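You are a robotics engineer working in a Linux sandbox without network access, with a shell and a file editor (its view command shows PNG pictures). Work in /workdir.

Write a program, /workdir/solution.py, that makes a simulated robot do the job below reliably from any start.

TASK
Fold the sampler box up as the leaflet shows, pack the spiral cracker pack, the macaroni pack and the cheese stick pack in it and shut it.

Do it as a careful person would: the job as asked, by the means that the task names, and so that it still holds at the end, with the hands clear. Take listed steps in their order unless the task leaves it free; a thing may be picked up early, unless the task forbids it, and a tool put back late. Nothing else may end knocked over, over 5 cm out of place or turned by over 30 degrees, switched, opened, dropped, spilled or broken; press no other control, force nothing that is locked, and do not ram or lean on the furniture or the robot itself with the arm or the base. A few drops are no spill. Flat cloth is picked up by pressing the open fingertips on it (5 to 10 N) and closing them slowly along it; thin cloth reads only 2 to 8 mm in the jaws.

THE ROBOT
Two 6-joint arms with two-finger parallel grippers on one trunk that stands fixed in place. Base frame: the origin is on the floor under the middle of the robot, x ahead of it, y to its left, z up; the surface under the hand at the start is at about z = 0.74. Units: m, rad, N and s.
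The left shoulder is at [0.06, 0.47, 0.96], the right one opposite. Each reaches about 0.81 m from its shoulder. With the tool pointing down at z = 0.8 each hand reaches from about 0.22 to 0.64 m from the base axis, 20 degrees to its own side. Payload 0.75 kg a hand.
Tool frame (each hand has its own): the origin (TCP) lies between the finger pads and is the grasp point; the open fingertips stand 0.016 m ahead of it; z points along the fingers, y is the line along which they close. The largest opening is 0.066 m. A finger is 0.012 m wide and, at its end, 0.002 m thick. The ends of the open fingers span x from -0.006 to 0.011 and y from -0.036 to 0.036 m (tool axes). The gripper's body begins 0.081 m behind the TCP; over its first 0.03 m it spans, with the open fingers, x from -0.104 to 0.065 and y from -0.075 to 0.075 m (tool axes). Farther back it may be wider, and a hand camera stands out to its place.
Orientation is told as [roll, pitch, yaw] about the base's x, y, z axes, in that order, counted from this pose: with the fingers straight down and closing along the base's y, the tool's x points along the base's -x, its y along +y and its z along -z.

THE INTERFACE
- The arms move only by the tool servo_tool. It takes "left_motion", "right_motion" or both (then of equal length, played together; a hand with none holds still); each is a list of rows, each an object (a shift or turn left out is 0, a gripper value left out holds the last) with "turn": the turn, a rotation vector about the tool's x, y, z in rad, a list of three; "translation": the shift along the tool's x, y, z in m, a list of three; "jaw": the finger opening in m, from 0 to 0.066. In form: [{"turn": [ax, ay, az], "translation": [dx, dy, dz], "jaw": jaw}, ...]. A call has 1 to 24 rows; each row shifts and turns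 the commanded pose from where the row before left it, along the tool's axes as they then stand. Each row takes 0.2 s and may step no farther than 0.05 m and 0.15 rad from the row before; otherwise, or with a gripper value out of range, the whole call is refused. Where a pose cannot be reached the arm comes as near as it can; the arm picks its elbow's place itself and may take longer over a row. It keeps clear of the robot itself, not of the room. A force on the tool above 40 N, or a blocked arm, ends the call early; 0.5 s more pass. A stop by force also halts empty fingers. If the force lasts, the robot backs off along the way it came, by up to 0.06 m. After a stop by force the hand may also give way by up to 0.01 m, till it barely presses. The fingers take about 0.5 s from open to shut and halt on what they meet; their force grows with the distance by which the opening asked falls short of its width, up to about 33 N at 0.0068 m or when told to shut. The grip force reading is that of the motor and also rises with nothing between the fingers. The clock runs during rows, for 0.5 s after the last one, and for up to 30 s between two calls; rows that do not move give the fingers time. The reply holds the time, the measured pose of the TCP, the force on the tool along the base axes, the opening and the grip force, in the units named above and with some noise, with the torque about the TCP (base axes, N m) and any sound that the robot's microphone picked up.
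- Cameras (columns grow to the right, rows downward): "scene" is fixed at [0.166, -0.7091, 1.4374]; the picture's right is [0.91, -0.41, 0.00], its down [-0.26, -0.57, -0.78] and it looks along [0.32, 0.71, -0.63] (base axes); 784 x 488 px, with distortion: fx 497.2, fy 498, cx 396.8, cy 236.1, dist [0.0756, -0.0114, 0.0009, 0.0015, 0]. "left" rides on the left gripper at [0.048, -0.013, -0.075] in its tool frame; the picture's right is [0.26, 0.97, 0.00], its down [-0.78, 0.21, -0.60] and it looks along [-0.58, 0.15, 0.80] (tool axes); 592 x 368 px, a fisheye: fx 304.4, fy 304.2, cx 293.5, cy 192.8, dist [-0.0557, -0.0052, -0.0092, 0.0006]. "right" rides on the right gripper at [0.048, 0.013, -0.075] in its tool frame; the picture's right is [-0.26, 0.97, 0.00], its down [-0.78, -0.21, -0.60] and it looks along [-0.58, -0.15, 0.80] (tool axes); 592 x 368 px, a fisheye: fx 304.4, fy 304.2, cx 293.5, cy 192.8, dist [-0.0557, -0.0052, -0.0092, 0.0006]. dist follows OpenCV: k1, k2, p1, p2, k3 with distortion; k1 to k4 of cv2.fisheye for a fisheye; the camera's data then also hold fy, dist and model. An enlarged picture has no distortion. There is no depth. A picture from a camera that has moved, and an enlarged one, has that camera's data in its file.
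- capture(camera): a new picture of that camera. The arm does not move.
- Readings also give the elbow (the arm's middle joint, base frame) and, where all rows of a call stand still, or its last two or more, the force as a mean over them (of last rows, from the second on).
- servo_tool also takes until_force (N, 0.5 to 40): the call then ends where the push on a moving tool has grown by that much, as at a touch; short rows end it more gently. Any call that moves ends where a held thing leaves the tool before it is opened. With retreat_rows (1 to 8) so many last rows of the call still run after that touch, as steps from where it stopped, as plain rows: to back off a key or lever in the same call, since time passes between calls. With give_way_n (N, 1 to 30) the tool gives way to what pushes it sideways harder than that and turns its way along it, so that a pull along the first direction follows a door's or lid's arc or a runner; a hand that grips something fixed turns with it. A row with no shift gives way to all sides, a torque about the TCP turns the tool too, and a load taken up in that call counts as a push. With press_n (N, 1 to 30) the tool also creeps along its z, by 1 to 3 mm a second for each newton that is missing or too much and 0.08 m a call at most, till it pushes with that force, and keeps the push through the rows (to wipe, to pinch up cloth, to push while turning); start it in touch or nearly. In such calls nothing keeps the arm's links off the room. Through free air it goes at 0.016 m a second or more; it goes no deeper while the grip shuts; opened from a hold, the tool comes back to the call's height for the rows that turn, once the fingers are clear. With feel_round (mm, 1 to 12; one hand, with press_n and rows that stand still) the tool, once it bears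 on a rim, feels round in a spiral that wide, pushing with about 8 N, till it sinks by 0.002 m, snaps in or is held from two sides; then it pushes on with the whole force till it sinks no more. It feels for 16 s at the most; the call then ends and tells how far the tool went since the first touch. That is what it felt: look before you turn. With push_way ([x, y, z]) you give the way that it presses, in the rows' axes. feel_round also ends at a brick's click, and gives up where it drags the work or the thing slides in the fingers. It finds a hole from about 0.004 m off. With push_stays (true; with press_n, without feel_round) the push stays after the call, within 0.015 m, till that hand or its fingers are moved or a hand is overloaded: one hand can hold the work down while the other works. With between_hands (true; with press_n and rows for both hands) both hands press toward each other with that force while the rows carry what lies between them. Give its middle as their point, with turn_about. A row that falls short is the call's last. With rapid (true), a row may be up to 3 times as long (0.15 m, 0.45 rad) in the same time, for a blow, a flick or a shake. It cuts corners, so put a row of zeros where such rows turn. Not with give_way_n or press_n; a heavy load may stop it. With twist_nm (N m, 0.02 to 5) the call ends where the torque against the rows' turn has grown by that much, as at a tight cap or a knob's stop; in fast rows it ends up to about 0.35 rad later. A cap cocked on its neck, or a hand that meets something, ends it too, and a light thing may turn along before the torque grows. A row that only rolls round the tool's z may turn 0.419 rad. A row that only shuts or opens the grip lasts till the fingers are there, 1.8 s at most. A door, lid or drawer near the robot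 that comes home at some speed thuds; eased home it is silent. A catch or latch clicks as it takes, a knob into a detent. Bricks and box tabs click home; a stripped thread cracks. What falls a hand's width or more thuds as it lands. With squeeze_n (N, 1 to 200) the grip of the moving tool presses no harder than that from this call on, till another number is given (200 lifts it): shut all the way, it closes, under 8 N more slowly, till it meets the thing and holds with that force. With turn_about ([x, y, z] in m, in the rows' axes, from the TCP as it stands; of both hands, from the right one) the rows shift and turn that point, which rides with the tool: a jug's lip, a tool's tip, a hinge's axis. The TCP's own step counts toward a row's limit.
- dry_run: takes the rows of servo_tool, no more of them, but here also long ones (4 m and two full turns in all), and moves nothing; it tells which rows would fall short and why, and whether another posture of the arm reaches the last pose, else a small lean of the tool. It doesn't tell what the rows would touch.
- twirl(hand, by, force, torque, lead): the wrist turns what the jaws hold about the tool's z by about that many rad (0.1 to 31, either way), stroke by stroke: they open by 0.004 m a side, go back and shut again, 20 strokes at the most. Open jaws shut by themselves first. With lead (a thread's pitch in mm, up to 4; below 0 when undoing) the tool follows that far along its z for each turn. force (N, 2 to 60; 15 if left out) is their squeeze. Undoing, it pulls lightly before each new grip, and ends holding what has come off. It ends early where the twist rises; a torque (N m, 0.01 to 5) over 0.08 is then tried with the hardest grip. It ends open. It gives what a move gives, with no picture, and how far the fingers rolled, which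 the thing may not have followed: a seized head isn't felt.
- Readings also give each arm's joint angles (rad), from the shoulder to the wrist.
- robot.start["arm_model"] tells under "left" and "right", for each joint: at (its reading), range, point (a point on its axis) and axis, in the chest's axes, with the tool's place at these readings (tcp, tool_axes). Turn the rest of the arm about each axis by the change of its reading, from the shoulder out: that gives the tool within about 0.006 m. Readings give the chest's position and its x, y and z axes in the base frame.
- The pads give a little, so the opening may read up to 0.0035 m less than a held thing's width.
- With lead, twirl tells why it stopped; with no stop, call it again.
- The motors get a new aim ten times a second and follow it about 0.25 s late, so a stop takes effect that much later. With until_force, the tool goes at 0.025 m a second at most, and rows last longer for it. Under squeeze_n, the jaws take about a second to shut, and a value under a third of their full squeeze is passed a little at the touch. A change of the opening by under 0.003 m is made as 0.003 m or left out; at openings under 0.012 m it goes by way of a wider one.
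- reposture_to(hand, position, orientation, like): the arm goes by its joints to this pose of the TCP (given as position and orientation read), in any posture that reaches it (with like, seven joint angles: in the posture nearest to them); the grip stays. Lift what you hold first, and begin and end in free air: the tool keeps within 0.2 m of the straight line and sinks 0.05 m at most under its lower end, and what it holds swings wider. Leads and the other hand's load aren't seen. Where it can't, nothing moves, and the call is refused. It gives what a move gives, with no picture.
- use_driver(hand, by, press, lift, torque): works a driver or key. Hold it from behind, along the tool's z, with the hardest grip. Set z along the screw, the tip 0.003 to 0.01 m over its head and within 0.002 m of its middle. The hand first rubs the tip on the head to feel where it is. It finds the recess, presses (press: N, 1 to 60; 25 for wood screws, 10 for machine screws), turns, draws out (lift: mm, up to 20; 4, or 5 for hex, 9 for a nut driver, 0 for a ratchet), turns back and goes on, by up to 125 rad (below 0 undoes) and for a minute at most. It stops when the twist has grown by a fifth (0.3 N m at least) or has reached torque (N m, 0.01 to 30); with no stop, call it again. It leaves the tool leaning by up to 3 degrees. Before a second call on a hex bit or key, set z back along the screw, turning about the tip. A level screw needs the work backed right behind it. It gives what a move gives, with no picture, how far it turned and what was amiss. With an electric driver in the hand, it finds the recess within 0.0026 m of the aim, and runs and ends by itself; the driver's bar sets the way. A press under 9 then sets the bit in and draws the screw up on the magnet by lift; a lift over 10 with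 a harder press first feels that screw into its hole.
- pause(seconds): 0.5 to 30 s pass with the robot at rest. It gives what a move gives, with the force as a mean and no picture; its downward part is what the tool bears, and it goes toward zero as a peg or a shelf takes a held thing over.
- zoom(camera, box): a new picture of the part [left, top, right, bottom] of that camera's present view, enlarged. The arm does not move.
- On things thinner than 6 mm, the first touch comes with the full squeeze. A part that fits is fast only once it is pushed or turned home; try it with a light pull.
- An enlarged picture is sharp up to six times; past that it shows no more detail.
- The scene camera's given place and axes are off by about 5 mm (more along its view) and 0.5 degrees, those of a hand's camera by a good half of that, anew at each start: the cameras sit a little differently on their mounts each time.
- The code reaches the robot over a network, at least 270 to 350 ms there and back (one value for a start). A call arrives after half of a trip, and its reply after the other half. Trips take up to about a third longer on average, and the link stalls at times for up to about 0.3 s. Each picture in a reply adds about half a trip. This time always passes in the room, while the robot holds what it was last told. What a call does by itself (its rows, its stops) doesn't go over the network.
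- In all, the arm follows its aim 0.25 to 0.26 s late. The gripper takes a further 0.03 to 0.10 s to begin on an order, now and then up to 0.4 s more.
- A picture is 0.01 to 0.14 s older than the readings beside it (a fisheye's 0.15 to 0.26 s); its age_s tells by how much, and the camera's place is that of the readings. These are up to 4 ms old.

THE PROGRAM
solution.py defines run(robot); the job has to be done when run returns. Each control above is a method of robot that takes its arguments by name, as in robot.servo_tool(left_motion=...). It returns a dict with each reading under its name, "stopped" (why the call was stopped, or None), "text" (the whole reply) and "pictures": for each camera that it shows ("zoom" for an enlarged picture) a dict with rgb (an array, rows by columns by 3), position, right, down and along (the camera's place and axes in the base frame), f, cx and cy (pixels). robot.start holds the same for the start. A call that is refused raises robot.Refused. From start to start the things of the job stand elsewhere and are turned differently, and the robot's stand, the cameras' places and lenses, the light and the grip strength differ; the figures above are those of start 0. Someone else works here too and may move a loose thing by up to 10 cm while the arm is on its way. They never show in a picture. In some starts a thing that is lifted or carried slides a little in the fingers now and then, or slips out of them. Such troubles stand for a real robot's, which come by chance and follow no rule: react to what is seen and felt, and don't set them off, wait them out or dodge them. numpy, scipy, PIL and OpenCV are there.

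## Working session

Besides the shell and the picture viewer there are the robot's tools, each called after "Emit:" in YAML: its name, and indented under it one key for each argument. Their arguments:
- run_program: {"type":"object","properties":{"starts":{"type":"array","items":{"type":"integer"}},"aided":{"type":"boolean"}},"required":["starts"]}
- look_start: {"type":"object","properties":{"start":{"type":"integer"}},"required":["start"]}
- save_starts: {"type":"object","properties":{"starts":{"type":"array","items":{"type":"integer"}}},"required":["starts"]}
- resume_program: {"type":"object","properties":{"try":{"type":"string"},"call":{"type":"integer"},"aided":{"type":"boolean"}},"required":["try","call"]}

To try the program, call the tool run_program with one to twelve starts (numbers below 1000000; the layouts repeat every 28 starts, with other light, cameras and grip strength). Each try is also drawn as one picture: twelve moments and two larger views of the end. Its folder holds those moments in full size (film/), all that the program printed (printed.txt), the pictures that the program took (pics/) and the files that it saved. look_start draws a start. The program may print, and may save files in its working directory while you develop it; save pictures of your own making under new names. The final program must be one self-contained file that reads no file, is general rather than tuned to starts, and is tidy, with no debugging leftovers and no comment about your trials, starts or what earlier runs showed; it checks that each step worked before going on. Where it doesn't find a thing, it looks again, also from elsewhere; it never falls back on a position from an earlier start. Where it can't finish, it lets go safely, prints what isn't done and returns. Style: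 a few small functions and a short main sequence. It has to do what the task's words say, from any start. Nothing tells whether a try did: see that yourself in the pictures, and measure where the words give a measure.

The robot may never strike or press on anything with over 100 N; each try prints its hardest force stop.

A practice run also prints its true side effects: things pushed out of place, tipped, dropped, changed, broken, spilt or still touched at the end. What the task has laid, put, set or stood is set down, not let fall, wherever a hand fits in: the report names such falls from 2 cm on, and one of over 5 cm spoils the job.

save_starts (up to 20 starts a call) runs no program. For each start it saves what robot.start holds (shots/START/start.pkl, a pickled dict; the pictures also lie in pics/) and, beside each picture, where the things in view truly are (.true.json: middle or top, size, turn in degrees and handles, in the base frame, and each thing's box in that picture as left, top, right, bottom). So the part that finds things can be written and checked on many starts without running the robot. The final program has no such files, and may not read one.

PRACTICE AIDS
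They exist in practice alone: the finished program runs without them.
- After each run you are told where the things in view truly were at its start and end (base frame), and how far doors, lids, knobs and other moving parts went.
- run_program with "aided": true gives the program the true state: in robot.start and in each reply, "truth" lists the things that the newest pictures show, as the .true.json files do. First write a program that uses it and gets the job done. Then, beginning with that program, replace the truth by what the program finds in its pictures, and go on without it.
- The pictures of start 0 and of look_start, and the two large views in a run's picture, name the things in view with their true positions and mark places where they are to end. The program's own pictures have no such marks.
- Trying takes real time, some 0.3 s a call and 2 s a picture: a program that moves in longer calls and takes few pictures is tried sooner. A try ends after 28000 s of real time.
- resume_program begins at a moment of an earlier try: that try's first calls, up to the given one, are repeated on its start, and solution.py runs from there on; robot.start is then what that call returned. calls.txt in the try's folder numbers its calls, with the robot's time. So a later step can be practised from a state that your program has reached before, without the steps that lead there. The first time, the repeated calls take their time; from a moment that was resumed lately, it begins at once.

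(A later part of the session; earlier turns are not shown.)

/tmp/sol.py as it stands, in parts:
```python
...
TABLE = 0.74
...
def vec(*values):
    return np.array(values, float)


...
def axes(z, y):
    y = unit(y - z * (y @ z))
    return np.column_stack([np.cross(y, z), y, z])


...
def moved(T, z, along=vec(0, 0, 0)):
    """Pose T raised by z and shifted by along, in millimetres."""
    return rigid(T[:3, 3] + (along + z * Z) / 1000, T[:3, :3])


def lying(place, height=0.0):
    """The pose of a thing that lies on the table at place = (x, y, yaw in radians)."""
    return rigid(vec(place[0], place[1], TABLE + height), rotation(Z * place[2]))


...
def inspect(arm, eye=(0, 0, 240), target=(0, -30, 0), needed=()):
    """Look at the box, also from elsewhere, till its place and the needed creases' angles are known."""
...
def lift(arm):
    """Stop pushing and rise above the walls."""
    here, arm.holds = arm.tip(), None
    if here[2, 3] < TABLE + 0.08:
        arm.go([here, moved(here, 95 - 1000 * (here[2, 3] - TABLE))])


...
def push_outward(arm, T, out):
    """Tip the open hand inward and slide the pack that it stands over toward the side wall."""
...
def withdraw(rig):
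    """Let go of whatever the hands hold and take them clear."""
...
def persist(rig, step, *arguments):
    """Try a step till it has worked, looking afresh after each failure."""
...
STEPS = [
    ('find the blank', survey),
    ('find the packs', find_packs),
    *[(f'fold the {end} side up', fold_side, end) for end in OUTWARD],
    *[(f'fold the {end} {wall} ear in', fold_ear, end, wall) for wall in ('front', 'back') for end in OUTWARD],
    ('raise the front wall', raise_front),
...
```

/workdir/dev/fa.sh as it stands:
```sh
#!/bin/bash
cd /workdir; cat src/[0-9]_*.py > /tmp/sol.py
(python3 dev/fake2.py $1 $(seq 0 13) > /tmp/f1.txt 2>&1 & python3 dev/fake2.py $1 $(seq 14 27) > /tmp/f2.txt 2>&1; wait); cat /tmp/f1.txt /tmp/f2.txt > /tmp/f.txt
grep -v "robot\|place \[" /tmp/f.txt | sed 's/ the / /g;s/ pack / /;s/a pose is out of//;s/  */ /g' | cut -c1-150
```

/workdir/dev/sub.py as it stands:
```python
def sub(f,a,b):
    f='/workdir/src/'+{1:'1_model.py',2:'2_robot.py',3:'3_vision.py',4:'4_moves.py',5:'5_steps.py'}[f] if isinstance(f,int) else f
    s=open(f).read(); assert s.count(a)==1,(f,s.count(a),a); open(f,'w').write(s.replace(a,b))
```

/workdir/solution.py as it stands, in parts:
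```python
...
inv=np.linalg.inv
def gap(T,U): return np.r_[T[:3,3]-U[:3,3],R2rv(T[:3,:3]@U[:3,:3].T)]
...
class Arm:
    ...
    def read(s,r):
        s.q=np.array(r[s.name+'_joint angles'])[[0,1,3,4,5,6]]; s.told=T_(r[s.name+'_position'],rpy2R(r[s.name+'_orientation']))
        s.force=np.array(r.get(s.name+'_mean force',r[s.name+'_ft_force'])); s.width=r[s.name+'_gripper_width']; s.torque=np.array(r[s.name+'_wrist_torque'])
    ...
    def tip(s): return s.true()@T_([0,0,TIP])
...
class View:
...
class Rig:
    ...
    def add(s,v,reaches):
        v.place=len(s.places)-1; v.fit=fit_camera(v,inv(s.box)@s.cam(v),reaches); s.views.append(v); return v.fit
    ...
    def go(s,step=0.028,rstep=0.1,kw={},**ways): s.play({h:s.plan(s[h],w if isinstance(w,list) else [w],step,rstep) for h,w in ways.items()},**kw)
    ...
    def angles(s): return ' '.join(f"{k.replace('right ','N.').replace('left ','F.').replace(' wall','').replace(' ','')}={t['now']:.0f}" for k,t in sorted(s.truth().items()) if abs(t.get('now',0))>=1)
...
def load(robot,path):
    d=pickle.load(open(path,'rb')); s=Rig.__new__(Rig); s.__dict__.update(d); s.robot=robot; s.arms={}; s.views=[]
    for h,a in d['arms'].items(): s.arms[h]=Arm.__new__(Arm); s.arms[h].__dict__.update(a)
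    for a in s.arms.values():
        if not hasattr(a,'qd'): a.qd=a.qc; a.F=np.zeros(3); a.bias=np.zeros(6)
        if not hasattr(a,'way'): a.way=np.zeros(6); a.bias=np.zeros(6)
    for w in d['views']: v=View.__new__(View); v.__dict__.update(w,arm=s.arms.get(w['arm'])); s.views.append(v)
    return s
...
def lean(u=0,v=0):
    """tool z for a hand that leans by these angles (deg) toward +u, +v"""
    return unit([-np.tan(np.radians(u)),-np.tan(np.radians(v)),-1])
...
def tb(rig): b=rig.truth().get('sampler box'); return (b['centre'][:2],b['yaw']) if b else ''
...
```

```bash
cd /workdir && python3 - <<'E'
import sys; sys.path.insert(0,'dev')
from sub import sub
sub(4,"""    things = arm.rig.things()
    for share""","""    lift(arm)
    things = arm.rig.things()
    for share""")
sub(4,"""    rig, views = arm.rig, []
    lift(arm)
""","""    rig, views = arm.rig, []
""")
sub(5,"""def push_outward(arm, T, out):
    \"\"\"Tip the open hand inward and slide the pack that it stands over toward the side wall.\"\"\"
    box = arm.rig.box
""","""def push_outward(arm, T, out):
    \"\"\"Tip the open hand inward and slide the pack that it stands over toward the side wall.\"\"\"
    box = arm.rig.box
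    upright = axes(lean(0, 18 * arm.side), U * np.sign(T[:3, 1] @ box[:3, 0]))
""")
sub(5,"R @ (inv(box) @ T)[:3, :3]), jaw","R @ upright), jaw")
sub(5,"""            push_outward(arm, T, slot * U)
        inspect(arm)""","""            push_outward(arm, T, slot * U)
        else:
            arm.go([moved(T, 25), moved(T, 80)], 12)
        inspect(arm)""")
E
cat > dev/hooks.py <<'E'


# ================================================================ DEV HOOKS (not part of the final program)
import sys as _sys, pickle as _pickle, time as _time, os as _os
np.set_printoptions(precision=3, suppress=True, linewidth=200)
D = dict(n=0, truth={}, seen={}, gauge=None, time=0, views=[], t0=_time.time(), step='')
def log(*a, f='log.txt'):
    with open(f, 'a') as o: print(*a, file=o)
    if f == 'log.txt': log(*a, f='moves.txt')
def _name(n):
    return n.replace('sampler box ', '').replace('left ', 'far ').replace('right ', 'near ').replace('lid wing', 'wing').replace('lid flap', 'flap')
SHORT = {'far side':'F','near side':'N','far front ear':'Ff','near front ear':'Nf','far back ear':'Fb','near back ear':'Nb','front wall':'front','wall top':'top','inner wall':'inner','back wall':'back','lid':'lid','far wing':'Fw','near wing':'Nw','flap':'flap'}
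class Proxy:
    def __init__(s, robot): s.robot, s.start, s.Refused = robot, robot.start, robot.Refused; s.note(robot.start)
    def note(s, r):
        D['time'] = r.get('time_s', D['time']); D['now'] = set()
        for t in r.get('truth') or []: n = _name(t['name']); D['truth'][n] = t; D['seen'][n] = D['n']; D['now'].add(n)
    def __getattr__(s, k):
        def call(**kw):
            r = getattr(s.robot, k)(**kw); D['n'] += 1; s.note(r); return r
        return call
def t_angles(): return {n: D['truth'][n]['now'] for n in SHORT if n in D['now']}
def t_place(raw=False):
    t = {n: D['truth'][n] for n in D['now']}
    if 'sampler box' not in t: return None
    b = t['sampler box']; c = vec(*b['centre'][:2]); y = radians((b['yaw'] + 360) % 360 - 180); ys = []
    for k in ('lid', 'front wall', 'inner wall', 'back wall', 'flap', 'wall top'):
        if k in t: d = vec(*t[k]['centre'][:2]) - c; d *= np.sign(d @ vec(-np.sin(y), np.cos(y))); ys.append((np.arctan2(-d[0], d[1]), d @ d))
    ys.append((y, 0.06 ** 2)); y = np.average([a for a, _ in ys], weights=[w for _, w in ys])
    if raw or D['gauge'] is None: return vec(*c, y)
    T = D['gauge'] @ lying((*c, y)); return vec(*T[:2, 3], np.arctan2(T[1, 0], T[0, 0]))
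def t_pack(name):
    if name not in D['now']: return None
    t = D['truth'][name]; return D['gauge'] @ lying((*t['centre'][:2], radians(t['yaw'])), t['foot_top_z'][0] - TABLE)
def s_angles(a): return ' '.join(f'{SHORT[n]}={a[n]:.0f}' for n in SHORT if n in a and abs(a[n]) >= 1)
def s_place(p): return '-' if p is None else f'({p[0]*1000:.0f},{p[1]*1000:.0f},{np.degrees(p[2]):.1f})'
def caller(n=2, skip=('go', 'play', 'persist', 'run', '_play', '_fit_box', '_fit_pack', '_init', '__init__', '<dictcomp>', '<listcomp>', 'require', 'plan')):
    f = _sys._getframe(1); names = []
    while f and len(names) < n:
        if f.f_code.co_name not in skip: names.append(f.f_code.co_name + (':%d' % f.f_lineno if not names else ''))
        f = f.f_back
    return '<'.join(names)
def s_arm(arm):
    if arm.rig.place is None: return ''
    B = inv(arm.rig.box); p = (B @ arm.tip())[:3, 3] * 1000; e = p - (B @ arm.tip(arm.aim))[:3, 3] * 1000
    return f"{arm.name[0]}[{p[0]:.0f} {p[1]:.0f} {p[2]:.0f}] e[{e[0]:.0f} {e[1]:.0f} {e[2]:.0f}] F[{' '.join('%.0f' % f for f in B[:3, :3] @ arm.force)}] w{arm.width:.1f} g{arm.grip:.0f}"
play_, fit_box_, fit_pack_, init_, search_, pause_ = Rig.play, fit_box, fit_pack, View.__init__, search_angles, Rig.pause
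def _play(rig, plans, **kw):
    try: play_(rig, plans, **kw)
    finally:
        heard = rig.heard.split('heard')[1][:30].replace('\n', ' ') if 'heard' in rig.heard else ''
        log(D['n'], caller(), *map(s_arm, plans), '|', s_angles(t_angles()), s_place(t_place()), heard, f='moves.txt')
        if 'left the tool' in rig.heard or 'thud' in heard: log('  !', D['n'], caller(), rig.heard[:120].replace('\n', ' '), heard)
def _init(view, rig, arm=None):
    init_(view, rig, arm); view.n = D['n']
    D['views'].append(dict(n=D['n'], step=D['step'], who=caller(3), arm=arm and arm.name, lens={k: v for k, v in view.lens.items() if k != 'rgb'}, q=arm and view.q, mount=arm and view.mount, pose=view.pose, colour=view.colour,
        place=rig.place, angles=dict(rig.angles), disturbed=set(rig.disturbed), packs=dict(rig.packs), truth={n: D['truth'][n] for n in D['now']}, t_place=t_place(), gauge=D['gauge'],
        qs=[a.q for a in rig.arms], widths=[a.width for a in rig.arms], room=(rig.edge, rig.ends, rig.leaflet)))
def _fit_box(rig, views, loose=()):
    before = rig.place; ok = fit_box_(rig, views, loose); tp, ta = t_place(), t_angles()
    err = None if tp is None else (rig.place - tp) * (1000, 1000, 57.3)
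    text = ' '.join(f"{SHORT[n]}={rig.angles[n]:.0f}{'?' if n in rig.disturbed else ''}/{'%.0f' % ta[n] if n in ta else '-'}" for n in SHORT if n in loose)
    log('  fit', D['n'], caller(2), 'ok' if ok else 'FAIL', s_place(rig.place), 'err', None if err is None else np.round(err, 1), text, f='log.txt' if loose or not ok or err is not None and np.abs(err * (1, 1, 3)).max() > 2.5 else 'moves.txt')
    if CONF.get('aid_box'):
        if tp is not None and (not ok or np.abs(err * (1, 1, 3)).max() > 3): rig.place = tp
        for n in ta:
            if n in loose: rig.angles[n] = ta[n]
        for n in loose:
            if n not in ta and n in rig.disturbed: rig.angles[n] = D['expected'].get(n, rig.angles[n])
        rig.disturbed -= set(loose); return True
    return ok
def _search(rig, views):
    D['expected'] = dict(rig.angles); search_(rig, views)
def _fit_pack(rig, view, name):
    got, true = fit_pack_(rig, view, name), t_pack(name)
    if true is not None and got is not None:
        e = gap(got, true); log('  pack', D['n'], name[:6], caller(1), 'err', np.round(e[:3] * 1000, 1), round((np.degrees(e[5]) + 90) % 180 - 90, 1), f='moves.txt')
    if true is not None and rig.place is not None and norm(true[:2, 3] - rig.place[:2]) < 0.12:
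        T = inv(rig.box) @ true; log('  in box', name[:6], np.round(T[:3, 3] * 1000), round(np.degrees(np.arctan2(T[1, 0], T[0, 0]))), 'tilt', D['truth'][name].get('tilt'), 'seen' if got is not None else 'UNSEEN', f='moves.txt')
    return true if CONF.get('aid_pack') else got
Rig.play, fit_box, fit_pack, View.__init__, search_angles = _play, _fit_box, _fit_pack, _init, _search
def _save(rig, number):
    state = dict(rig={k: v for k, v in rig.__dict__.items() if k not in ('robot', 'left', 'right', 'arms')}, arms=[{k: v for k, v in a.__dict__.items() if k != 'rig'} for a in rig.arms],
                 D={k: D[k] for k in ('n', 'gauge')}, number=number)
    _pickle.dump(state, open(f'step{number:02d}.pkl', 'wb')); _pickle.dump(D['views'], open('views.pkl', 'wb'))
def _load(robot, path):
    state = _pickle.load(open(path, 'rb')); rig = Rig.__new__(Rig); rig.__dict__.update(state['rig']); rig.robot = robot; rig.arms = []
    for d in state['arms']: a = Arm.__new__(Arm); a.__dict__.update(d); a.rig = rig; rig.arms.append(a)
    rig.left, rig.right = rig.arms; D.update(state['D']); return rig, state['number']
def _traced(step):
    def traced(rig, *a):
        try: return step(rig, *a)
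        except Trouble as e:
            import traceback; tb = traceback.extract_tb(_sys.exc_info()[2])
            log('  TROUBLE', D['n'], e, '<'.join(f'{f.name}:{f.lineno}' for f in tb[::-1] if f.name not in ('require', 'play', '_play', 'go', 'traced'))[:90], '|', s_angles(t_angles()))
            if CONF.get('stop'): raise SystemError
            raise
        finally:
            if step.__name__ == 'survey' and t_place(True) is not None and rig.place is not None:
                D['gauge'] = None; tp = t_place(True); D['gauge'] = rig.box @ inv(lying(tp))
                log('  gauge', np.round((rig.place - tp) * (1000, 1000, 57.3), 1), 'edge', np.round(rig.edge, 3), np.round(rig.ends, 2), np.round(rig.leaflet, 3))
    return traced
for _k, (_what, _step, *_a) in enumerate(STEPS):
    STEPS[_k] = (_what, _traced(_step), *_a)
survey = STEPS[0][1]
def run(robot):
    robot = Proxy(robot); first = 0
    if CONF.get('resume'): rig, first = _load(robot, CONF['resume'])
    else: rig = Rig(robot)
    try:
        for number, (what, step, *arguments) in list(enumerate(STEPS))[first:CONF.get('until')]:
            _save(rig, number); D['step'] = what
            log(f"{number} {what} @{D['n']} t={D['time']:.0f} real={_time.time() - D['t0']:.0f}", s_angles(t_angles()), s_place(t_place()))
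            persist(rig, step, *arguments)
        _save(rig, number + 1)
        if not CONF.get('until'): withdraw(rig); print('done')
        log(f"END @{D['n']} t={D['time']:.0f} real={_time.time() - D['t0']:.0f}", s_angles(t_angles()), s_place(t_place()))
    except (Trouble, robot.Refused, SystemError) as e:
        log('STOPPED', D['n'], e); print('stopped', e)
    finally: _pickle.dump(D['views'], open('views.pkl', 'wb'))
E
cat > dev/mk.sh <<'E'
#!/bin/bash
# dev/mk.sh 'aid_box=1,aid_pack=1' [run-prefix step]  -> solution.py with hooks
cd /workdir; r=""
if [ -n "$2" ]; then p=$(ls -d /workdir/runs/$2* | head -1)/step$(printf %02d $3).pkl; r=",resume='$p'"; python3 -c "import pickle;print('$p','call',pickle.load(open('$p','rb'))['D']['n'])"; fi
{ cat src/[0-9]_*.py; echo; echo "CONF = dict($1$r)"; cat dev/hooks.py; cat dev/extra.py 2>/dev/null; } > solution.py; python3 -c "import ast;ast.parse(open('/workdir/solution.py').read())"
E
cat > dev/g.sh <<'E'
#!/bin/bash
# dev/g.sh run-prefix [file] [regex] [width] [lines]
for d in /workdir/runs/$1*; do echo "== $d"; grep -E "${3:-.}" $d/${2:-log}.txt | sed -E 's/ (front=(89|90)|inner=(8[7-9]|9[0-2])|top=(8[89]|9[0-2])|[FN][fb]?=(89|9[0-4])) / /g;s/ (front=(89|90)|inner=(8[7-9]|9[0-2])|top=(8[89]|9[0-2])|[FN][fb]?=(89|9[0-4])) / /g;s/  +/ /g;s/\[ /[/g;s/ the / /g' | cut -c1-${4:-200} | tail -${5:-70}; done
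E
chmod +x dev/*.sh; dev/mk.sh 'aid_box=1,aid_pack=1'; python3 dev/fake2.py 0 14 | cut -c1-150
```

```text
START 0
    place [0.387 0.034 0.   ] edge 0.305
    put the spiral cracker pack in | lift:873<look<find_pack llim=0.069
  robot 885s calls 309 pics 59 cpu 7s
START 14
    moved cheese stick pack [ 0.515 -0.41 ]
    moved spiral cracker pack [0.575 0.35 ]
    place [0.387 0.034 0.   ] edge 0.305
    put the spiral cracker pack in | lift:873<look<find_pack llim=0.07
  robot 947s calls 335 pics 63 cpu 8s
```

Emit:
run_program:
  starts: [0,7]
  aided: true

```text
start 0: the program ran to its end; ended at 908 s after 406 calls; force stops 3, the hardest at 48 N; side effects: none; picture: runs/056_start0/film.png
truly, at the start (base frame, m): sampler box middle [0.502, 0.015, 0.741], turned 178.0 degrees; spiral cracker pack middle [0.637, 0.355, 0.754], turned -7.0 degrees; sampler box inside top [0.502, 0.014, 0.743], turned 178.0 degrees; macaroni pack middle [0.499, 0.334, 0.754], turned 33.0 degrees; cheese stick pack middle [0.508, -0.405, 0.754], turned -83.0 degrees; sampler box right back ear middle [0.387, -0.088, 0.741], turned to 0.0 degrees (shut 90.0, open 0.0); sampler box right lid wing middle [0.395, -0.194, 0.741], turned to 0.0 degrees (shut 90.0, open 0.0); sampler box right side middle [0.39, 0.018, 0.741], turned to 0.0 degrees (shut 90.0, open 0.0); sampler box inner wall middle [0.506, 0.18, 0.741], turned to -0.0 degrees (shut 90.0, open 0.0); sampler box right front ear middle [0.393, 0.126, 0.741], turned to -0.0 degrees (shut 90.0, open 0.0); sampler box wall top middle [0.506, 0.152, 0.741], turned to -0.0 degrees (shut 90.0, open 0.0); sampler box back wall middle [0.499, -0.092, 0.741], turned to -0.0 degrees (shut 90.0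, open 0.0); sampler box front wall middle [0.505, 0.123, 0.741], turned to -0.0 degrees (shut 90.0, open 0.0); sampler box lid middle [0.496, -0.194, 0.741], turned to 0.0 degrees (shut 90.0, open 0.0); sampler box lid flap middle [0.494, -0.291, 0.741], turned to 0.0 degrees (shut 90.0, open 0.0); sampler box leaflet middle [0.689, -0.097, 0.89], turned -91.0 degrees
truly, at the end (base frame, m): sampler box middle [0.373, 0.041, 0.741], turned -152.0 degrees; spiral cracker pack middle [0.637, 0.355, 0.754], turned -7.0 degrees; sampler box inside top [0.374, 0.04, 0.743], turned -152.0 degrees; macaroni pack middle [0.499, 0.334, 0.754], turned 33.0 degrees; cheese stick pack middle [0.508, -0.405, 0.754], turned -83.0 degrees; sampler box right lid wing middle [0.384, -0.194, 0.742], turned to 1.0 degrees (shut 90.0, open 0.0); sampler box wall top middle [0.32, 0.14, 0.786], turned to 41.2 degrees (shut 90.0, open 0.0); sampler box inner wall middle [0.332, 0.118, 0.794], turned to 74.8 degrees (shut 90.0, open 0.0); sampler box front wall middle [0.327, 0.127, 0.762], turned to 52.7 degrees (shut 90.0, open 0.0); sampler box left front ear middle [0.387, 0.135, 0.766], turned to 93.1 degrees (shut 90.0, open 0.0); sampler box lid flap middle [0.518, -0.229, 0.742], turned to 0.2 degrees (shut 90.0, open 0.0); sampler box right front ear middle [0.288, 0.082, 0.766], turned to 94.1 degrees (shut 90.0, open 0.0); sampler box lid middle [0.472, -0.143, 0.741], turned to 0.0 degrees (shut 90.0, open 0.0); sampler box right back ear middle [0.359, -0.054, 0.766], turned to 92.5 degrees (shut 90.0, open 0.0)
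truly, parts that move: sampler box right back ear turns from 90 (shut) to 0 (open) degrees: 0 at the start, -76.6 to 157.7 on the way, 92.5 at the end; sampler box right lid wing turns from 90 (shut) to 0 (open) degrees: 0 at the start, 0 to 1 on the way, 1 at the end; sampler box right side turns from 90 (shut) to 0 (open) degrees: 0 at the start, 0 to 160.4 on the way, 91.9 at the end; sampler box inner wall turns from 90 (shut) to 0 (open) degrees: -0 at the start, -0 to 133.8 on the way, 74.8 at the end; sampler box right front ear turns from 90 (shut) to 0 (open) degrees: -0 at the start, -76.7 to 159.1 on the way, 94.1 at the end; sampler box wall top turns from 90 (shut) to 0 (open) degrees: -0 at the start, -0.6 to 70 on the way, 41.2 at the end; sampler box back wall turns from 90 (shut) to 0 (open) degrees: -0 at the start, -4.9 to 2.1 on the way, 0 at the end; sampler box front wall turns from 90 (shut) to 0 (open) degrees: -0 at the start, -8.3 to 91.3 on the way, 52.7 at the end
stopped stopped in row 2 (left hand): the force on the tool passed its limit at 48 N (the readings are from after the stop); the commanded pose is now the measured one

start 7: the program ran to its end; ended at 843 s after 376 calls; force stops 2, the hardest at 42 N; side effects: none; picture: runs/056_start7/film.png
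truly, at the start (base frame, m): sampler box middle [0.344, 0.078, 0.741], turned -167.0 degrees; spiral cracker pack middle [0.472, 0.29, 0.754], turned 16.0 degrees; sampler box inside top [0.344, 0.076, 0.743], turned -167.0 degrees; macaroni pack middle [0.364, 0.373, 0.754], turned -54.0 degrees; cheese stick pack middle [0.377, -0.351, 0.754], turned 70.0 degrees; sampler box back wall middle [0.367, -0.027, 0.741], turned to -0.0 degrees (shut 90.0, open 0.0); sampler box leaflet middle [0.585, -0.039, 0.89], turned -92.0 degrees; sampler box lid middle [0.39, -0.126, 0.741], turned to 0.0 degrees (shut 90.0, open 0.0); sampler box right back ear middle [0.258, -0.051, 0.741], turned to 0.0 degrees (shut 90.0, open 0.0); sampler box right lid wing middle [0.291, -0.152, 0.741], turned to 0.0 degrees (shut 90.0, open 0.0); sampler box left back ear middle [0.476, -0.002, 0.741], turned to 0.0 degrees (shut 90.0, open 0.0); sampler box left lid wing middle [0.49, -0.107, 0.741], turned to 0.0 degrees (shut 90.0, open 0.0); sampler box right side middle [0.234, 0.053, 0.741], turned to 0.0 degrees (shut 90.0, open 0.0); sampler box inner wall middle [0.308, 0.238, 0.741], turned to -0.0 degrees (shut 90.0, open 0.0); sampler box left front ear middle [0.43, 0.207, 0.741], turned to -0.0 degrees (shut 90.0, open 0.0); sampler box lid flap middle [0.411, -0.221, 0.741], turned to 0.0 degrees (shut 90.0, open 0.0)
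truly, at the end (base frame, m): sampler box middle [0.398, -0.425, 0.772], turned -144.0 degrees; spiral cracker pack middle [0.49, 0.336, 0.754], turned 16.0 degrees; sampler box inside top [0.4, -0.427, 0.772], turned -144.0 degrees; macaroni pack middle [0.364, 0.373, 0.754], turned -54.0 degrees; cheese stick pack middle [0.324, -0.418, 0.754], turned 59.0 degrees; sampler box inner wall middle [0.357, -0.367, 0.852], turned to 71.6 degrees (shut 90.0, open 0.0); sampler box wall top middle [0.342, -0.346, 0.846], turned to 34.1 degrees (shut 90.0, open 0.0); sampler box right front ear middle [0.313, -0.403, 0.818], turned to 89.7 degrees (shut 90.0, open 0.0); sampler box front wall middle [0.347, -0.354, 0.819], turned to 50.1 degrees (shut 90.0, open 0.0); sampler box right side middle [0.333, -0.481, 0.796], turned to 91.7 degrees (shut 90.0, open 0.0); sampler box left front ear middle [0.405, -0.337, 0.819], turned to 89.8 degrees (shut 90.0, open 0.0); sampler box right back ear middle [0.399, -0.524, 0.772], turned to 92.3 degrees (shut 90.0, open 0.0); sampler box left side middle [0.473, -0.381, 0.796], turned to 91.0 degrees (shut 90.0, open 0.0); sampler box left back ear middle [0.492, -0.457, 0.773], turned to 92.6 degrees (shut 90.0, open 0.0); sampler box back wall middle [0.459, -0.509, 0.744], turned to 10.5 degrees (shut 90.0, open 0.0); sampler box right lid wing middle [0.437, -0.654, 0.747], turned to 0.6 degrees (shut 90.0, open 0.0)
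truly, parts that move: sampler box back wall turns from 90 (shut) to 0 (open) degrees: -0 at the start, -6.1 to 22.9 on the way, 10.5 at the end; sampler box lid turns from 90 (shut) to 0 (open) degrees: 0 at the start, -0.9 to 33.4 on the way, 10.5 at the end; sampler box right back ear turns from 90 (shut) to 0 (open) degrees: 0 at the start, -76.1 to 157.7 on the way, 92.3 at the end; sampler box right lid wing turns from 90 (shut) to 0 (open) degrees: 0 at the start, 0 to 0.6 on the way, 0.6 at the end; sampler box left back ear turns from 90 (shut) to 0 (open) degrees: 0 at the start, -78.7 to 158.3 on the way, 92.6 at the end; sampler box left lid wing turns from 90 (shut) to 0 (open) degrees: 0 at the start, 0 to 3.5 on the way, 0.1 at the end; sampler box right side turns from 90 (shut) to 0 (open) degrees: 0 at the start, 0 to 160.2 on the way, 91.7 at the end; sampler box inner wall turns from 90 (shut) to 0 (open) degrees: -0 at the start, -0 to 130.3 on the way, 71.6 at the end
stopped a pose is out of the left arm's reach
```

```bash
cd /workdir; dev/g.sh 056
```

```text
== /workdir/runs/056_start0
0 find blank @0 t=0 real=0 (502,15,-1.5)
 gauge [5.8 -2.5 -0.2] edge 0.314 [-0.8 0.62] [0.648 -0.308 0.1 ]
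1 find packs @49 t=113 real=88 (508,12,-1.7)
2 fold far side up @51 t=119 real=91 (508,12,-1.7)
 fit 63 inspect:769<drag FAIL (387,34,0.0) err [-24.8 1.2 -0.4] 
 fit 104 locate:784<break_in FAIL (392,35,0.2) err [0.3 0.7 0.1] 
 fit 113 locate:784<break_in FAIL (392,34,0.1) err [0. 0. -0.1] 
 fit 126 inspect:776<check ok (392,34,0.4) err [1.6 -0.2 0. ] F=94/95 Ff=-43/-44 Fb=-44/-44
3 fold near side up @126 t=280 real=213 F=95 Ff=-44 Fb=-44 (391,34,0.4)
 fit 147 locate:784<stand_up ok (405,38,0.0) err [-0.2 3.6 0.2] 
 fit 156 locate:784<break_in FAIL (405,35,-0.2) err [0. 0. 0.] 
 fit 165 locate:784<break_in FAIL (405,35,-0.2) err [0. 0. 0.] 
 fit 177 inspect:776<check ok (405,35,-0.3) err [-0.4 -0.9 0.1] N=92/95 Nf=-44/-43 Nb=-42/-43
4 fold far front ear in @177 t=387 real=298 F=95 N=95 Ff=-44 Nf=-43 Fb=-44 Nb=-43 (406,36,-0.4)
 fit 209 inspect:776<check ok (392,37,0.2) err [0.2 1.4 0.2] Ff=91/93
5 fold near front ear in @209 t=472 real=364 N=95 Nf=-43 Fb=-44 Nb=-43 back=-1 lid=1 (392,36,0.1)
 fit 220 inspect:769<check FAIL (391,37,0.1) err [-1.3 1.7 -0. ] 
 fit 220 inspect:776<check ok (392,42,1.5) err [0.3 6.1 1.3] Nf=99/94
6 fold far back ear in @220 t=508 real=397 Nf=94 Fb=-44 Nb=-43 back=-1 (392,36,0.1)
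 fit 238 inspect:776<check ok (393,35,0.2) err [1.5 -0.5 -0.1] Fb=86/93
7 fold near back ear in @238 t=556 real=441 Nf=94 Nb=-43 front=-1 inner=1 (392,36,0.2)
 fit 249 inspect:769<check ok (391,39,1.4) err [-0.8 2.8 1.2] 
 fit 249 inspect:776<check ok (391,39,1.4) err [-0.8 2.8 1.2] Nb=93?/93
8 raise front wall @249 t=592 real=478 Nf=94 front=-2 inner=1 (392,36,0.2)
 fit 257 locate:784<stand_up ok (396,36,0.2) err [3.2 0.4 0.1] 
 fit 266 locate:784<break_in FAIL (393,36,0.1) err [0. 0. 0.] 
 fit 275 locate:784<break_in FAIL (393,36,0.1) err [0. 0. -0.] 
 fit 285 inspect:769<check FAIL (393,36,0.1) err [0. 0. 0.] 
 fit 285 inspect:776<check FAIL (393,36,0.1) err [0. 0. 0.] front=51?/- inner=33?/31
9 roll inner wall over @285 t=665 real=541 Fb=93 top=2 inner=31 (393,36,0.1)
 TROUBLE 309 stopped in row 1 (right hand): force on tool passed its limit at 42 N (the readings are from after stop); commanded pose is now measured one roll_front_over:1294 | Nf=90 top=48 inner=87
 fit 318 inspect:769<<module> FAIL (394,36,-0.0) err [-3.2 44.1 -7. ] 
 fit 318 inspect:776<<module> ok (393,-6,7.5) err [-4.1 2.1 0.5] front=22?/42 top=97?/34 inner=50?/75
 TROUBLE 337 stopped in row 4 (left hand): force on tool passed its limit at 42 N (the readings are from after stop); commanded pose is now measured one roll_front_over:1287 | Ff=102 Nf=115 front=61 t
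 fit 345 inspect:776<<module> ok (395,-23,6.1) err [0.2 -1.4 -0.2] front=58?/52 top=19?/34 inner=85?/75
 fit 352 locate:784<roll_front_over FAIL (395,-23,6.1) err [0.2 -1.4 -0.1] 
 fit 375 inspect:769<check FAIL (395,-21,6.3) err [16.8 -67.1 -18.2] 
 fit 375 inspect:776<check ok (379,44,24.6) err [0.9 -2.1 0.1] front=53/52 top=24?/40 inner=88?/74
 TROUBLE 375 front wall stands at 52 degrees check:793<roll_front_over:1296 | F=86 N=86 Ff=88 Nf=88 front=52 top=40 inner=74
 TROUBLE 400 stopped in row 2 (left hand): force on tool passed its limit at 48 N (the readings are from after stop); commanded pose is now measured one roll_front_over:1287 | Nf=100 top=54 inner=60
STOPPED 406 stopped in row 2 (left hand): force on tool passed its limit at 48 N (the readings are from after stop); commanded pose is now measured one
== /workdir/runs/056_start7
0 find blank @0 t=0 real=0 (344,78,12.6)
 gauge [2.4 0.5 -0.3] edge 0.21 [-0.73 0.62] [0.55 -0.108 0.168]
1 find packs @47 t=112 real=89 (346,78,12.4)
2 fold far side up @49 t=117 real=92 (346,78,12.4)
 fit 113 locate:784<break_in FAIL (370,38,2.8) err [-0.3 0.7 0. ] 
 TROUBLE 116 a pose is out of left arm's reach plan:337<pinch:1009<break_in:1020<stand_up:1033<fold_side:1205 | F=10
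 fit 126 inspect:776<<module> ok (371,38,3.2) err [1. -0.5 0.3] F=13/10
 fit 154 locate:784<break_in FAIL (369,35,0.9) err [0.5 0.5 -0.1] 
 fit 162 locate:784<break_in FAIL (368,34,1.0) err [0. 0. -0.1] 
 fit 175 inspect:776<check ok (369,34,1.2) err [1. -1. 0.1] F=93/95 Ff=-43/-44 Fb=-43/-44
3 fold near side up @175 t=364 real=276 F=95 Ff=-44 Fb=-44 (368,35,1.1)
 fit 202 locate:784<break_in FAIL (385,33,0.5) err [0.6 -0.4 0. ] 
 fit 208 locate:784<break_in FAIL (384,33,0.5) err [0. 0. -0.1] 
 fit 217 inspect:769<check FAIL (384,33,0.6) err [-1. 0. 0.2] 
 fit 217 inspect:776<check ok (385,33,0.9) err [-0.5 -0.2 0.5] N=93/95 Nf=-41/-43 Nb=-42/-43
4 fold far front ear in @217 t=461 real=353 F=95 N=95 Ff=-44 Nf=-43 Fb=-44 Nb=-43 (385,33,0.4)
 fit 237 inspect:776<check ok (383,35,0.9) err [-1.5 1.5 0. ] Ff=89/93
5 fold near front ear in @237 t=512 real=399 N=95 Nf=-43 Fb=-44 Nb=-43 front=1 back=-1 lid=1 (384,33,0.9)
 fit 248 inspect:776<check ok (384,34,1.2) err [-0.3 0.7 0.3] Nf=88/92
6 fold far back ear in @248 t=549 real=435 Nf=92 Fb=-44 Nb=-42 back=-1 lid=1 (384,33,0.9)
 fit 266 inspect:776<check ok (384,33,0.7) err [1.3 -0.2 0. ] Fb=87/94
7 fold near back ear in @266 t=597 real=482 Nf=92 Nb=-42 front=-1 inner=1 (383,33,0.7)
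 fit 277 inspect:776<check ok (384,36,0.7) err [0.3 2.5 -0.2] Nb=-22/93
8 raise front wall @277 t=634 real=519 Nf=92 front=-1 inner=1 (384,33,1.0)
 fit 286 locate:784<stand_up ok (387,33,0.8) err [2.7 0.2 -0.1] 
 fit 295 locate:784<break_in FAIL (387,33,0.8) err [2.7 0.2 0. ] 
 fit 304 locate:784<break_in FAIL (384,33,0.7) err [0. 0. 0.] 
 fit 313 inspect:769<check FAIL (384,33,0.7) err [0. 0. 0.1] 
 fit 313 inspect:776<check FAIL (384,33,0.6) err [0. 0. 0.] front=51?/- inner=27?/31
9 roll inner wall over @313 t=709 real=581 Fb=94 top=2 inner=31 (384,33,0.6)
 fit 315 locate:784<roll_front_over FAIL (384,33,0.6) err [0. 0. -0.] 
 TROUBLE 331 stopped in row 1 (right hand): force on tool passed its limit at 40 N (the readings are from after stop); commanded pose is now measured one roll_front_over:1289 | Nf=90 top=62 inner=118 
 fit 341 inspect:769<<module> FAIL (384,33,0.6) err [-10.8 455.1 -31.4] 
 fit 341 inspect:776<<module> FAIL (395,-422,32.0) err [0. 0. 0.] front=90?/50 top=90?/34 inner=90?/72
 TROUBLE 345 stopped in row 1 (right hand): force on tool passed its limit at 42 N (the readings are from after stop); commanded pose is now measured one settle:381<press:897<hold:906<roll_front_over:
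 fit 351 inspect:769<<module> ok (397,-426,34.8) err [0.8 -4.1 3.1] 
 TROUBLE 358 a pose is out of left arm's reach travel:359<roll_front_over:1274 | Nf=90 back=23 lid=11 flap=1
 fit 364 inspect:769<<module> FAIL (396,-422,31.7) err [-2. 2. -3.8] 
 TROUBLE 372 a pose is out of left arm's reach travel:359<roll_front_over:1274 | Nf=90 back=22 lid=10 flap=1
STOPPED 376 a pose is out of left arm's reach
```

```bash
cd /workdir && for s in 0 7; do awk '/^9 roll/{p=1} p' runs/056_start$s/moves.txt | head -34 | sed -E 's/roll_front_over/rfo/g;s/ (F|N|Fb|Nb)=9[0-5]//g' | cut -c1-190; done; sed -n 1268,1298p solution.py
```

```text
9 roll the inner wall over @285 t=665 real=541 Nf=94 top=2 inner=31 (393,36,0.1)
286 travel:371<rfo l[46 162 116] e[1 -1 1] F[-6 1 1] w56.1 g0 | Ff=93 front=49 top=2 inner=31 (393,36,0.1) 
  fit 287 locate:784<rfo ok (394,36,-0.0) err [ 0.7  0.1 -0.1] 
288 rfo:1276<traced l[46 162 67] e[1 0 3] F[1 -1 2] w56.1 g0 | Ff=93 front=49 top=2 inner=31 (393,36,0.1) 
289 settle:381<rfo l[45 163 62] e[0 1 -2] F[2 -1 1] w56.1 g0 | Ff=93 front=49 top=2 inner=31 (393,36,0.1) 
290 settle:381<rfo l[43 163 62] e[-2 1 -3] F[2 0 -4] w56.1 g0 | Ff=93 front=49 top=2 inner=31 (393,36,0.1) 
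291 settle:381<rfo l[45 159 66] e[-0 -3 1] F[1 -0 -3] w56.1 g0 | Ff=93 front=49 top=2 inner=31 (393,36,0.1) 
292 rfo:1279<traced l[48 66 47] e[3 -2 7] F[-5 4 4] w36.7 g0 | Ff=93 Nf=94 front=91 top=16 inner=87 (393,36,-0.0) 
294 rfo:1282<traced l[52 75 32] e[7 -3 12] F[-4 5 8] w13.4 g25 r[-0 -112 4] e[1 -0 1] F[-1 2 27] w43.8 g1 | Ff=90 Nf=90 front=91 top=29 inner=134 (393,36,0.1) 
294 rfo:1282<traced l[52 75 32] e[7 -3 12] F[-4 5 8] w13.4 g25 | Ff=90 Nf=90 front=91 top=29 inner=134 (393,36,0.1) 
295 lift:873<rfo r[1 -118 90] e[1 -6 -5] F[-1 -1 -3] w43.8 g0 | Ff=90 Nf=90 front=91 top=36 inner=131 (394,35,0.1) 
296 travel:371<press r[-54 76 118] e[1 -2 -8] F[-5 -7 1] w0.0 g26 | Ff=90 Nf=90 front=91 top=53 inner=124 (394,33,0.6) 
297 press:896<rfo r[-55 77 58] e[-0 -0 -5] F[1 3 3] w0.0 g26 | Ff=90 Nf=90 front=91 top=56 inner=123 back=-1 (394,33,0.5) 
298 settle:381<press r[-54 76 57] e[1 -2 -6] F[1 5 -1] w0.0 g25 | Ff=90 Nf=90 front=91 top=57 inner=122 back=-1 (395,32,0.6) 
299 settle:381<press r[-56 75 59] e[-1 -2 -4] F[4 9 -2] w0.0 g26 | Ff=90 Nf=90 front=91 top=57 inner=122 back=-1 (395,32,0.6) 
300 settle:381<press r[-54 76 61] e[1 -1 -2] F[1 3 -3] w0.0 g26 | Ff=90 Nf=90 front=91 top=58 inner=122 back=-1 (395,32,0.6) 
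301 bear:885<press r[-54 77 55] e[1 -0 -1] F[3 6 13] w0.0 g26 | Ff=90 Nf=90 front=91 top=58 inner=122 back=-1 (395,32,0.6) 
302 bear:890<press r[-55 78 53] e[0 0 -3] F[3 8 18] w0.0 g26 | Ff=90 Nf=90 front=91 top=58 inner=121 back=-1 (395,31,1.4) 
303 rfo:1287<traced l[50 75 24] e[5 -3 4] F[2 -2 12] w8.8 g9 | Ff=90 Nf=90 front=90 top=59 inner=120 (395,31,1.4) 
304 rfo:1289<traced r[-56 78 53] e[-1 1 -3] F[-1 0 21] w0.0 g26 | Ff=90 Nf=90 front=90 top=60 inner=120 (395,31,1.7) 
305 rfo:1289<traced r[-56 78 53] e[-1 1 -3] F[0 2 26] w0.0 g26 | Ff=90 Nf=90 front=90 top=60 inner=120 (395,31,1.7) 
306 rfo:1289<traced r[-56 78 52] e[-1 0 -4] F[0 3 32] w0.0 g26 | Ff=90 Nf=90 front=90 top=60 inner=120 (395,31,1.7) 
307 rfo:1289<traced r[-56 78 52] e[-1 0 -4] F[-0 1 36] w0.0 g26 | Ff=90 Nf=90 front=90 top=60 inner=119 (395,31,1.7) 
308 rfo:1293<traced l[51 72 25] e[2 -3 2] F[-1 0 -3] w66.0 g0 | Ff=90 Nf=90 front=90 top=57 inner=78 (395,31,1.7) 
309 rfo:1294<traced r[-55 79 55] e[0 0 0] F[2 4 1] w0.0 g26 | Ff=90 Nf=90 front=89 top=48 inner=87 (395,31,1.6) 
  TROUBLE 309 stopped in row 1 (right hand): the force on the tool passed its limit at 42 N (the readings are from after the stop); the commanded pose is now the measured one rfo:1294 | Ff=9
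310 withdraw:1408<<module> l[51 72 25] e[0 0 0] F[0 0 1] w66.0 g0 | Ff=90 Nf=90 front=89 top=47 inner=88 (395,31,1.6) 
311 withdraw:1409<<module> l[55 74 60] e[-3 1 -5] F[0 -0 -3] w66.0 g0 | Ff=90 Nf=90 front=88 top=40 inner=75 (396,31,1.7) 
312 lift:873<park l[55 75 92] e[-0 1 -3] F[2 0 -3] w66.0 g0 | Ff=90 Nf=90 front=53 top=34 inner=75 (399,10,3.8) 
313 travel:371<park l[-96 384 258] e[-2 -0 -2] F[4 -2 1] w66.0 g0 | Ff=90 Nf=90 front=52 top=34 inner=75 (399,10,3.7) 
314 withdraw:1408<<module> r[-57 77 53] e[-0 -3 -1] F[-0 -1 0] w19.8 g0 | Ff=90 Nf=90 front=42 top=34 inner=77 (397,-6,6.4) 
315 withdraw:1409<<module> r[-70 59 82] e[1 -4 -6] F[4 6 -2] w20.0 g0 | Ff=90 Nf=90 front=42 top=34 inner=75 (397,-8,7.1) 
316 travel:371<park r[-98 -456 260] e[-5 -0 -0] F[3 1 2] w20.0 g0 | Ff=90 Nf=90 front=42 top=34 inner=75 (397,-8,7.0) 
317 travel:371<look l[-8 -24 140] e[-0 1 0] F[-5 5 -0] w66.0 g0 | Ff=90 Nf=90 front=42 top=34 inner=75 (397,-8,7.0) 
9 roll the inner wall over @313 t=709 real=581 Nf=90 top=2 inner=31 (384,33,0.6)
314 travel:371<rfo l[46 160 116] e[1 -3 1] F[-5 2 1] w56.1 g0 | Ff=92 front=50 top=2 inner=31 (384,33,0.6) 
  fit 315 locate:784<rfo FAIL (384,33,0.6) err [ 0.  0. -0.] 
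316 rfo:1276<traced l[46 160 66] e[1 -2 1] F[1 -1 2] w56.1 g0 | Ff=92 front=50 top=2 inner=31 (384,33,0.6) 
317 settle:381<rfo l[44 162 64] e[-1 0 -0] F[-3 1 1] w56.1 g0 | Ff=92 front=50 top=2 inner=31 (384,33,0.6) 
318 rfo:1279<traced l[49 69 43] e[4 1 4] F[-6 5 6] w36.7 g0 | Ff=92 Nf=90 front=90 top=16 inner=96 (384,33,0.7) 
319 rfo:1282<traced l[50 75 30] e[5 -3 10] F[-5 4 10] w11.7 g29 | Ff=90 Nf=90 front=91 top=38 inner=130 (384,33,0.6) 
320 lift:873<rfo r[-2 -111 93] e[-2 -1 -2] F[-1 -2 -2] w43.9 g0 | Ff=90 Nf=90 front=91 top=50 inner=125 (384,32,0.7) 
321 travel:371<press r[-58 76 124] e[-3 -1 -2] F[-3 -8 0] w0.0 g0 | Ff=90 Nf=90 front=91 top=58 inner=122 back=-1 (385,31,1.0) 
322 press:896<rfo r[-58 78 62] e[-3 0 -1] F[1 1 2] w0.0 g0 | Ff=90 Nf=90 front=91 top=58 inner=122 back=-1 (385,31,1.0) 
323 settle:381<press r[-52 75 62] e[3 -2 -1] F[-3 -8 1] w0.0 g0 | Ff=90 Nf=90 front=91 top=58 inner=121 back=-1 (385,31,0.9) 
324 settle:381<press r[-55 78 63] e[-0 1 -0] F[-2 -8 2] w0.0 g0 | Ff=90 Nf=90 front=90 top=58 inner=121 back=-1 (385,31,0.7) 
325 bear:885<press r[-56 80 56] e[-1 3 -0] F[0 1 14] w0.0 g0 | Ff=90 Nf=90 front=90 top=58 inner=121 back=-1 (385,31,0.6) 
326 bear:890<press r[-55 80 54] e[-0 2 -2] F[0 2 23] w0.0 g0 | Ff=90 Nf=90 front=90 top=59 inner=120 back=-1 (385,31,0.6) 
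327 rfo:1287<traced l[51 77 25] e[6 -2 5] F[2 -3 16] w8.8 g11 | Ff=90 Nf=90 front=90 top=60 inner=119 (385,31,0.6) 
328 rfo:1289<traced r[-55 80 55] e[-0 2 -1] F[-1 0 25] w0.0 g0 | Ff=90 Nf=90 front=90 top=61 inner=119 (385,31,0.7) 
329 rfo:1289<traced r[-57 80 55] e[-2 3 -1] F[-0 1 29] w0.0 g0 | Ff=90 Nf=90 front=90 top=61 inner=119 (385,31,0.9) 
330 rfo:1289<traced r[-56 81 55] e[-1 3 -1] F[0 -1 35] w0.0 g0 | Ff=90 Nf=90 front=90 top=61 inner=118 back=-1 (385,31,0.9) 
331 rfo:1289<traced r[-56 80 55] e[0 0 0] F[-1 -3 2] w0.0 g0 | Ff=90 Nf=90 front=90 top=62 inner=118 back=-1 (385,31,1.0) 
  TROUBLE 331 stopped in row 1 (right hand): the force on the tool passed its limit at 40 N (the readings are from after the stop); the commanded pose is now the measured one rfo:1289 | Ff=9
332 withdraw:1408<<module> l[49 77 24] e[-1 -0 0] F[-4 2 0] w28.7 g0 | Ff=90 Nf=90 front=90 top=59 inner=104 (385,32,1.2) 
333 withdraw:1409<<module> l[57 79 60] e[-0 2 -4] F[-0 0 -3] w28.6 g0 | Ff=90 Nf=90 front=90 top=58 inner=73 (386,33,2.2) 
334 lift:873<park l[57 79 91] e[-0 1 -4] F[0 -1 -4] w28.6 g0 | Ff=90 Nf=90 front=90 top=58 inner=72 (385,33,1.8) 
335 travel:371<park l[-83 389 260] e[-3 1 -0] F[4 -2 1] w28.6 g0 | Ff=90 Nf=90 front=90 top=58 inner=72 (386,33,2.2) 
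336 withdraw:1408<<module> r[-58 81 55] e[-1 -0 -0] F[-1 -4 -0] w0.0 g1 | Ff=90 Nf=90 front=90 top=57 inner=72 (385,34,2.6) 
337 withdraw:1409<<module> r[-72 63 84] e[-0 -2 -6] F[2 7 -2] w0.0 g0 | Ff=90 Nf=90 front=86 top=53 inner=72 back=4 (374,21,3.7) 
339 travel:371<park r[-91 -452 257] e[-1 0 -3] F[4 2 1] w0.0 g0 | Ff=90 Nf=90 front=50 top=34 inner=72 back=-1 (395,-422,32.0) 
340 travel:371<look l[-6 -24 139] e[2 1 -0] F[-6 5 1] w28.6 g0 | Ff=90 Nf=90 front=50 top=34 inner=72 back=-1 (395,-422,32.0) 
  fit 341 inspect:769<<module> FAIL (384,33,0.6) err [-10.8 455.1 -31.4] 
  fit 341 inspect:776<<module> FAIL (395,-422,32.0) err [0. 0. 0.] front=90?/50 top=90?/34 inner=90?/72
342 travel:371<park l[363 766 259] e[-4 2 -1] F[1 -4 1] w28.6 g0 | Ff=90 Nf=90 front=50 top=34 inner=72 back=-1 (395,-422,32.0) 
343 travel:371<press r[2 -106 64] e[2 6 -9] F[-3 4 1] w43.5 g0 | Nf=90 inner=72 back=-1 (395,-422,34.7) 
344 press:896<hold r[4 -107 19] e[4 5 9] F[-7 3 27] w44.2 g1 | Ff=90 Nf=90 back=-2 lid=26 Fw=3 flap=1 (404,-427,34.1) 
345 settle:381<press r[4 -109 20] e[0 0 0] F[-1 1 5] w43.5 g0 | Ff=90 Nf=90 back=-2 lid=22 Fw=4 flap=1 (403,-426,34.9) 

    def at(front, bend, slant, outside=None, inset=18, off=0):
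        point = inner_point(front, bend, inset, -1.5 - off) + 45 * U
        jaw = (outside - point[1]) / np.cos(radians(slant)) if outside else 56
        return rig.pose(point, lean(0, slant), V, -jaw), jaw

    arm.travel(moved(at(52, 32, 25, off=14)[0], 50), 56)
    locate(arm)
    arm.go([at(52, 32, 25, off=14)])
    arm.settle()
    rig.disturb({'front wall': 90, 'wall top': 90, 'inner wall': 90})
    arm.go([at(52, 32, 25), at(70, 48, 25), at(85, 70, 25), at(90, 90, 25, 98), at(90, 105, 25, 90),
            at(90, 120, 22, 85)], 12)
    wall = rig.pose((45, 83.5, 20), lean(10, 0), V, 10)
    arm.go([at(90, 135, 18, 84, 16), at(90, 150, 12, 84, 14), at(90, 165, 5, 84, 14), (wall, 12)] + [(wall, 0)] * 3,
           5, squeeze_n=200)
    lift(rig.right)
    top = rig.pose((-55, 77.5, 56), lean(-22, -25), spin(315) @ V)
    press(rig.right, top, 18, 0)
    arm.go([(wall, 0, 6)] * 4, squeeze_n=9)
    for push in (16, 20, 24, 28):
        rig.right.go([(top, None, push)])
        if 'click' in rig.heard:
            break
    here = arm.tip()
    arm.go([(here, 0)] + [(here, 66)] * 3, squeeze_n=200)
    rig.right.go([(top, None, push + 3)])
    park(rig.right)
    check(arm, 'front wall', 84, 96, (0, 20, 230), (0, 30, 0))
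    rig.disturbed -= {'wall top', 'inner wall'}
    rig.angles.update({'wall top': 89, 'inner wall': 91})
```

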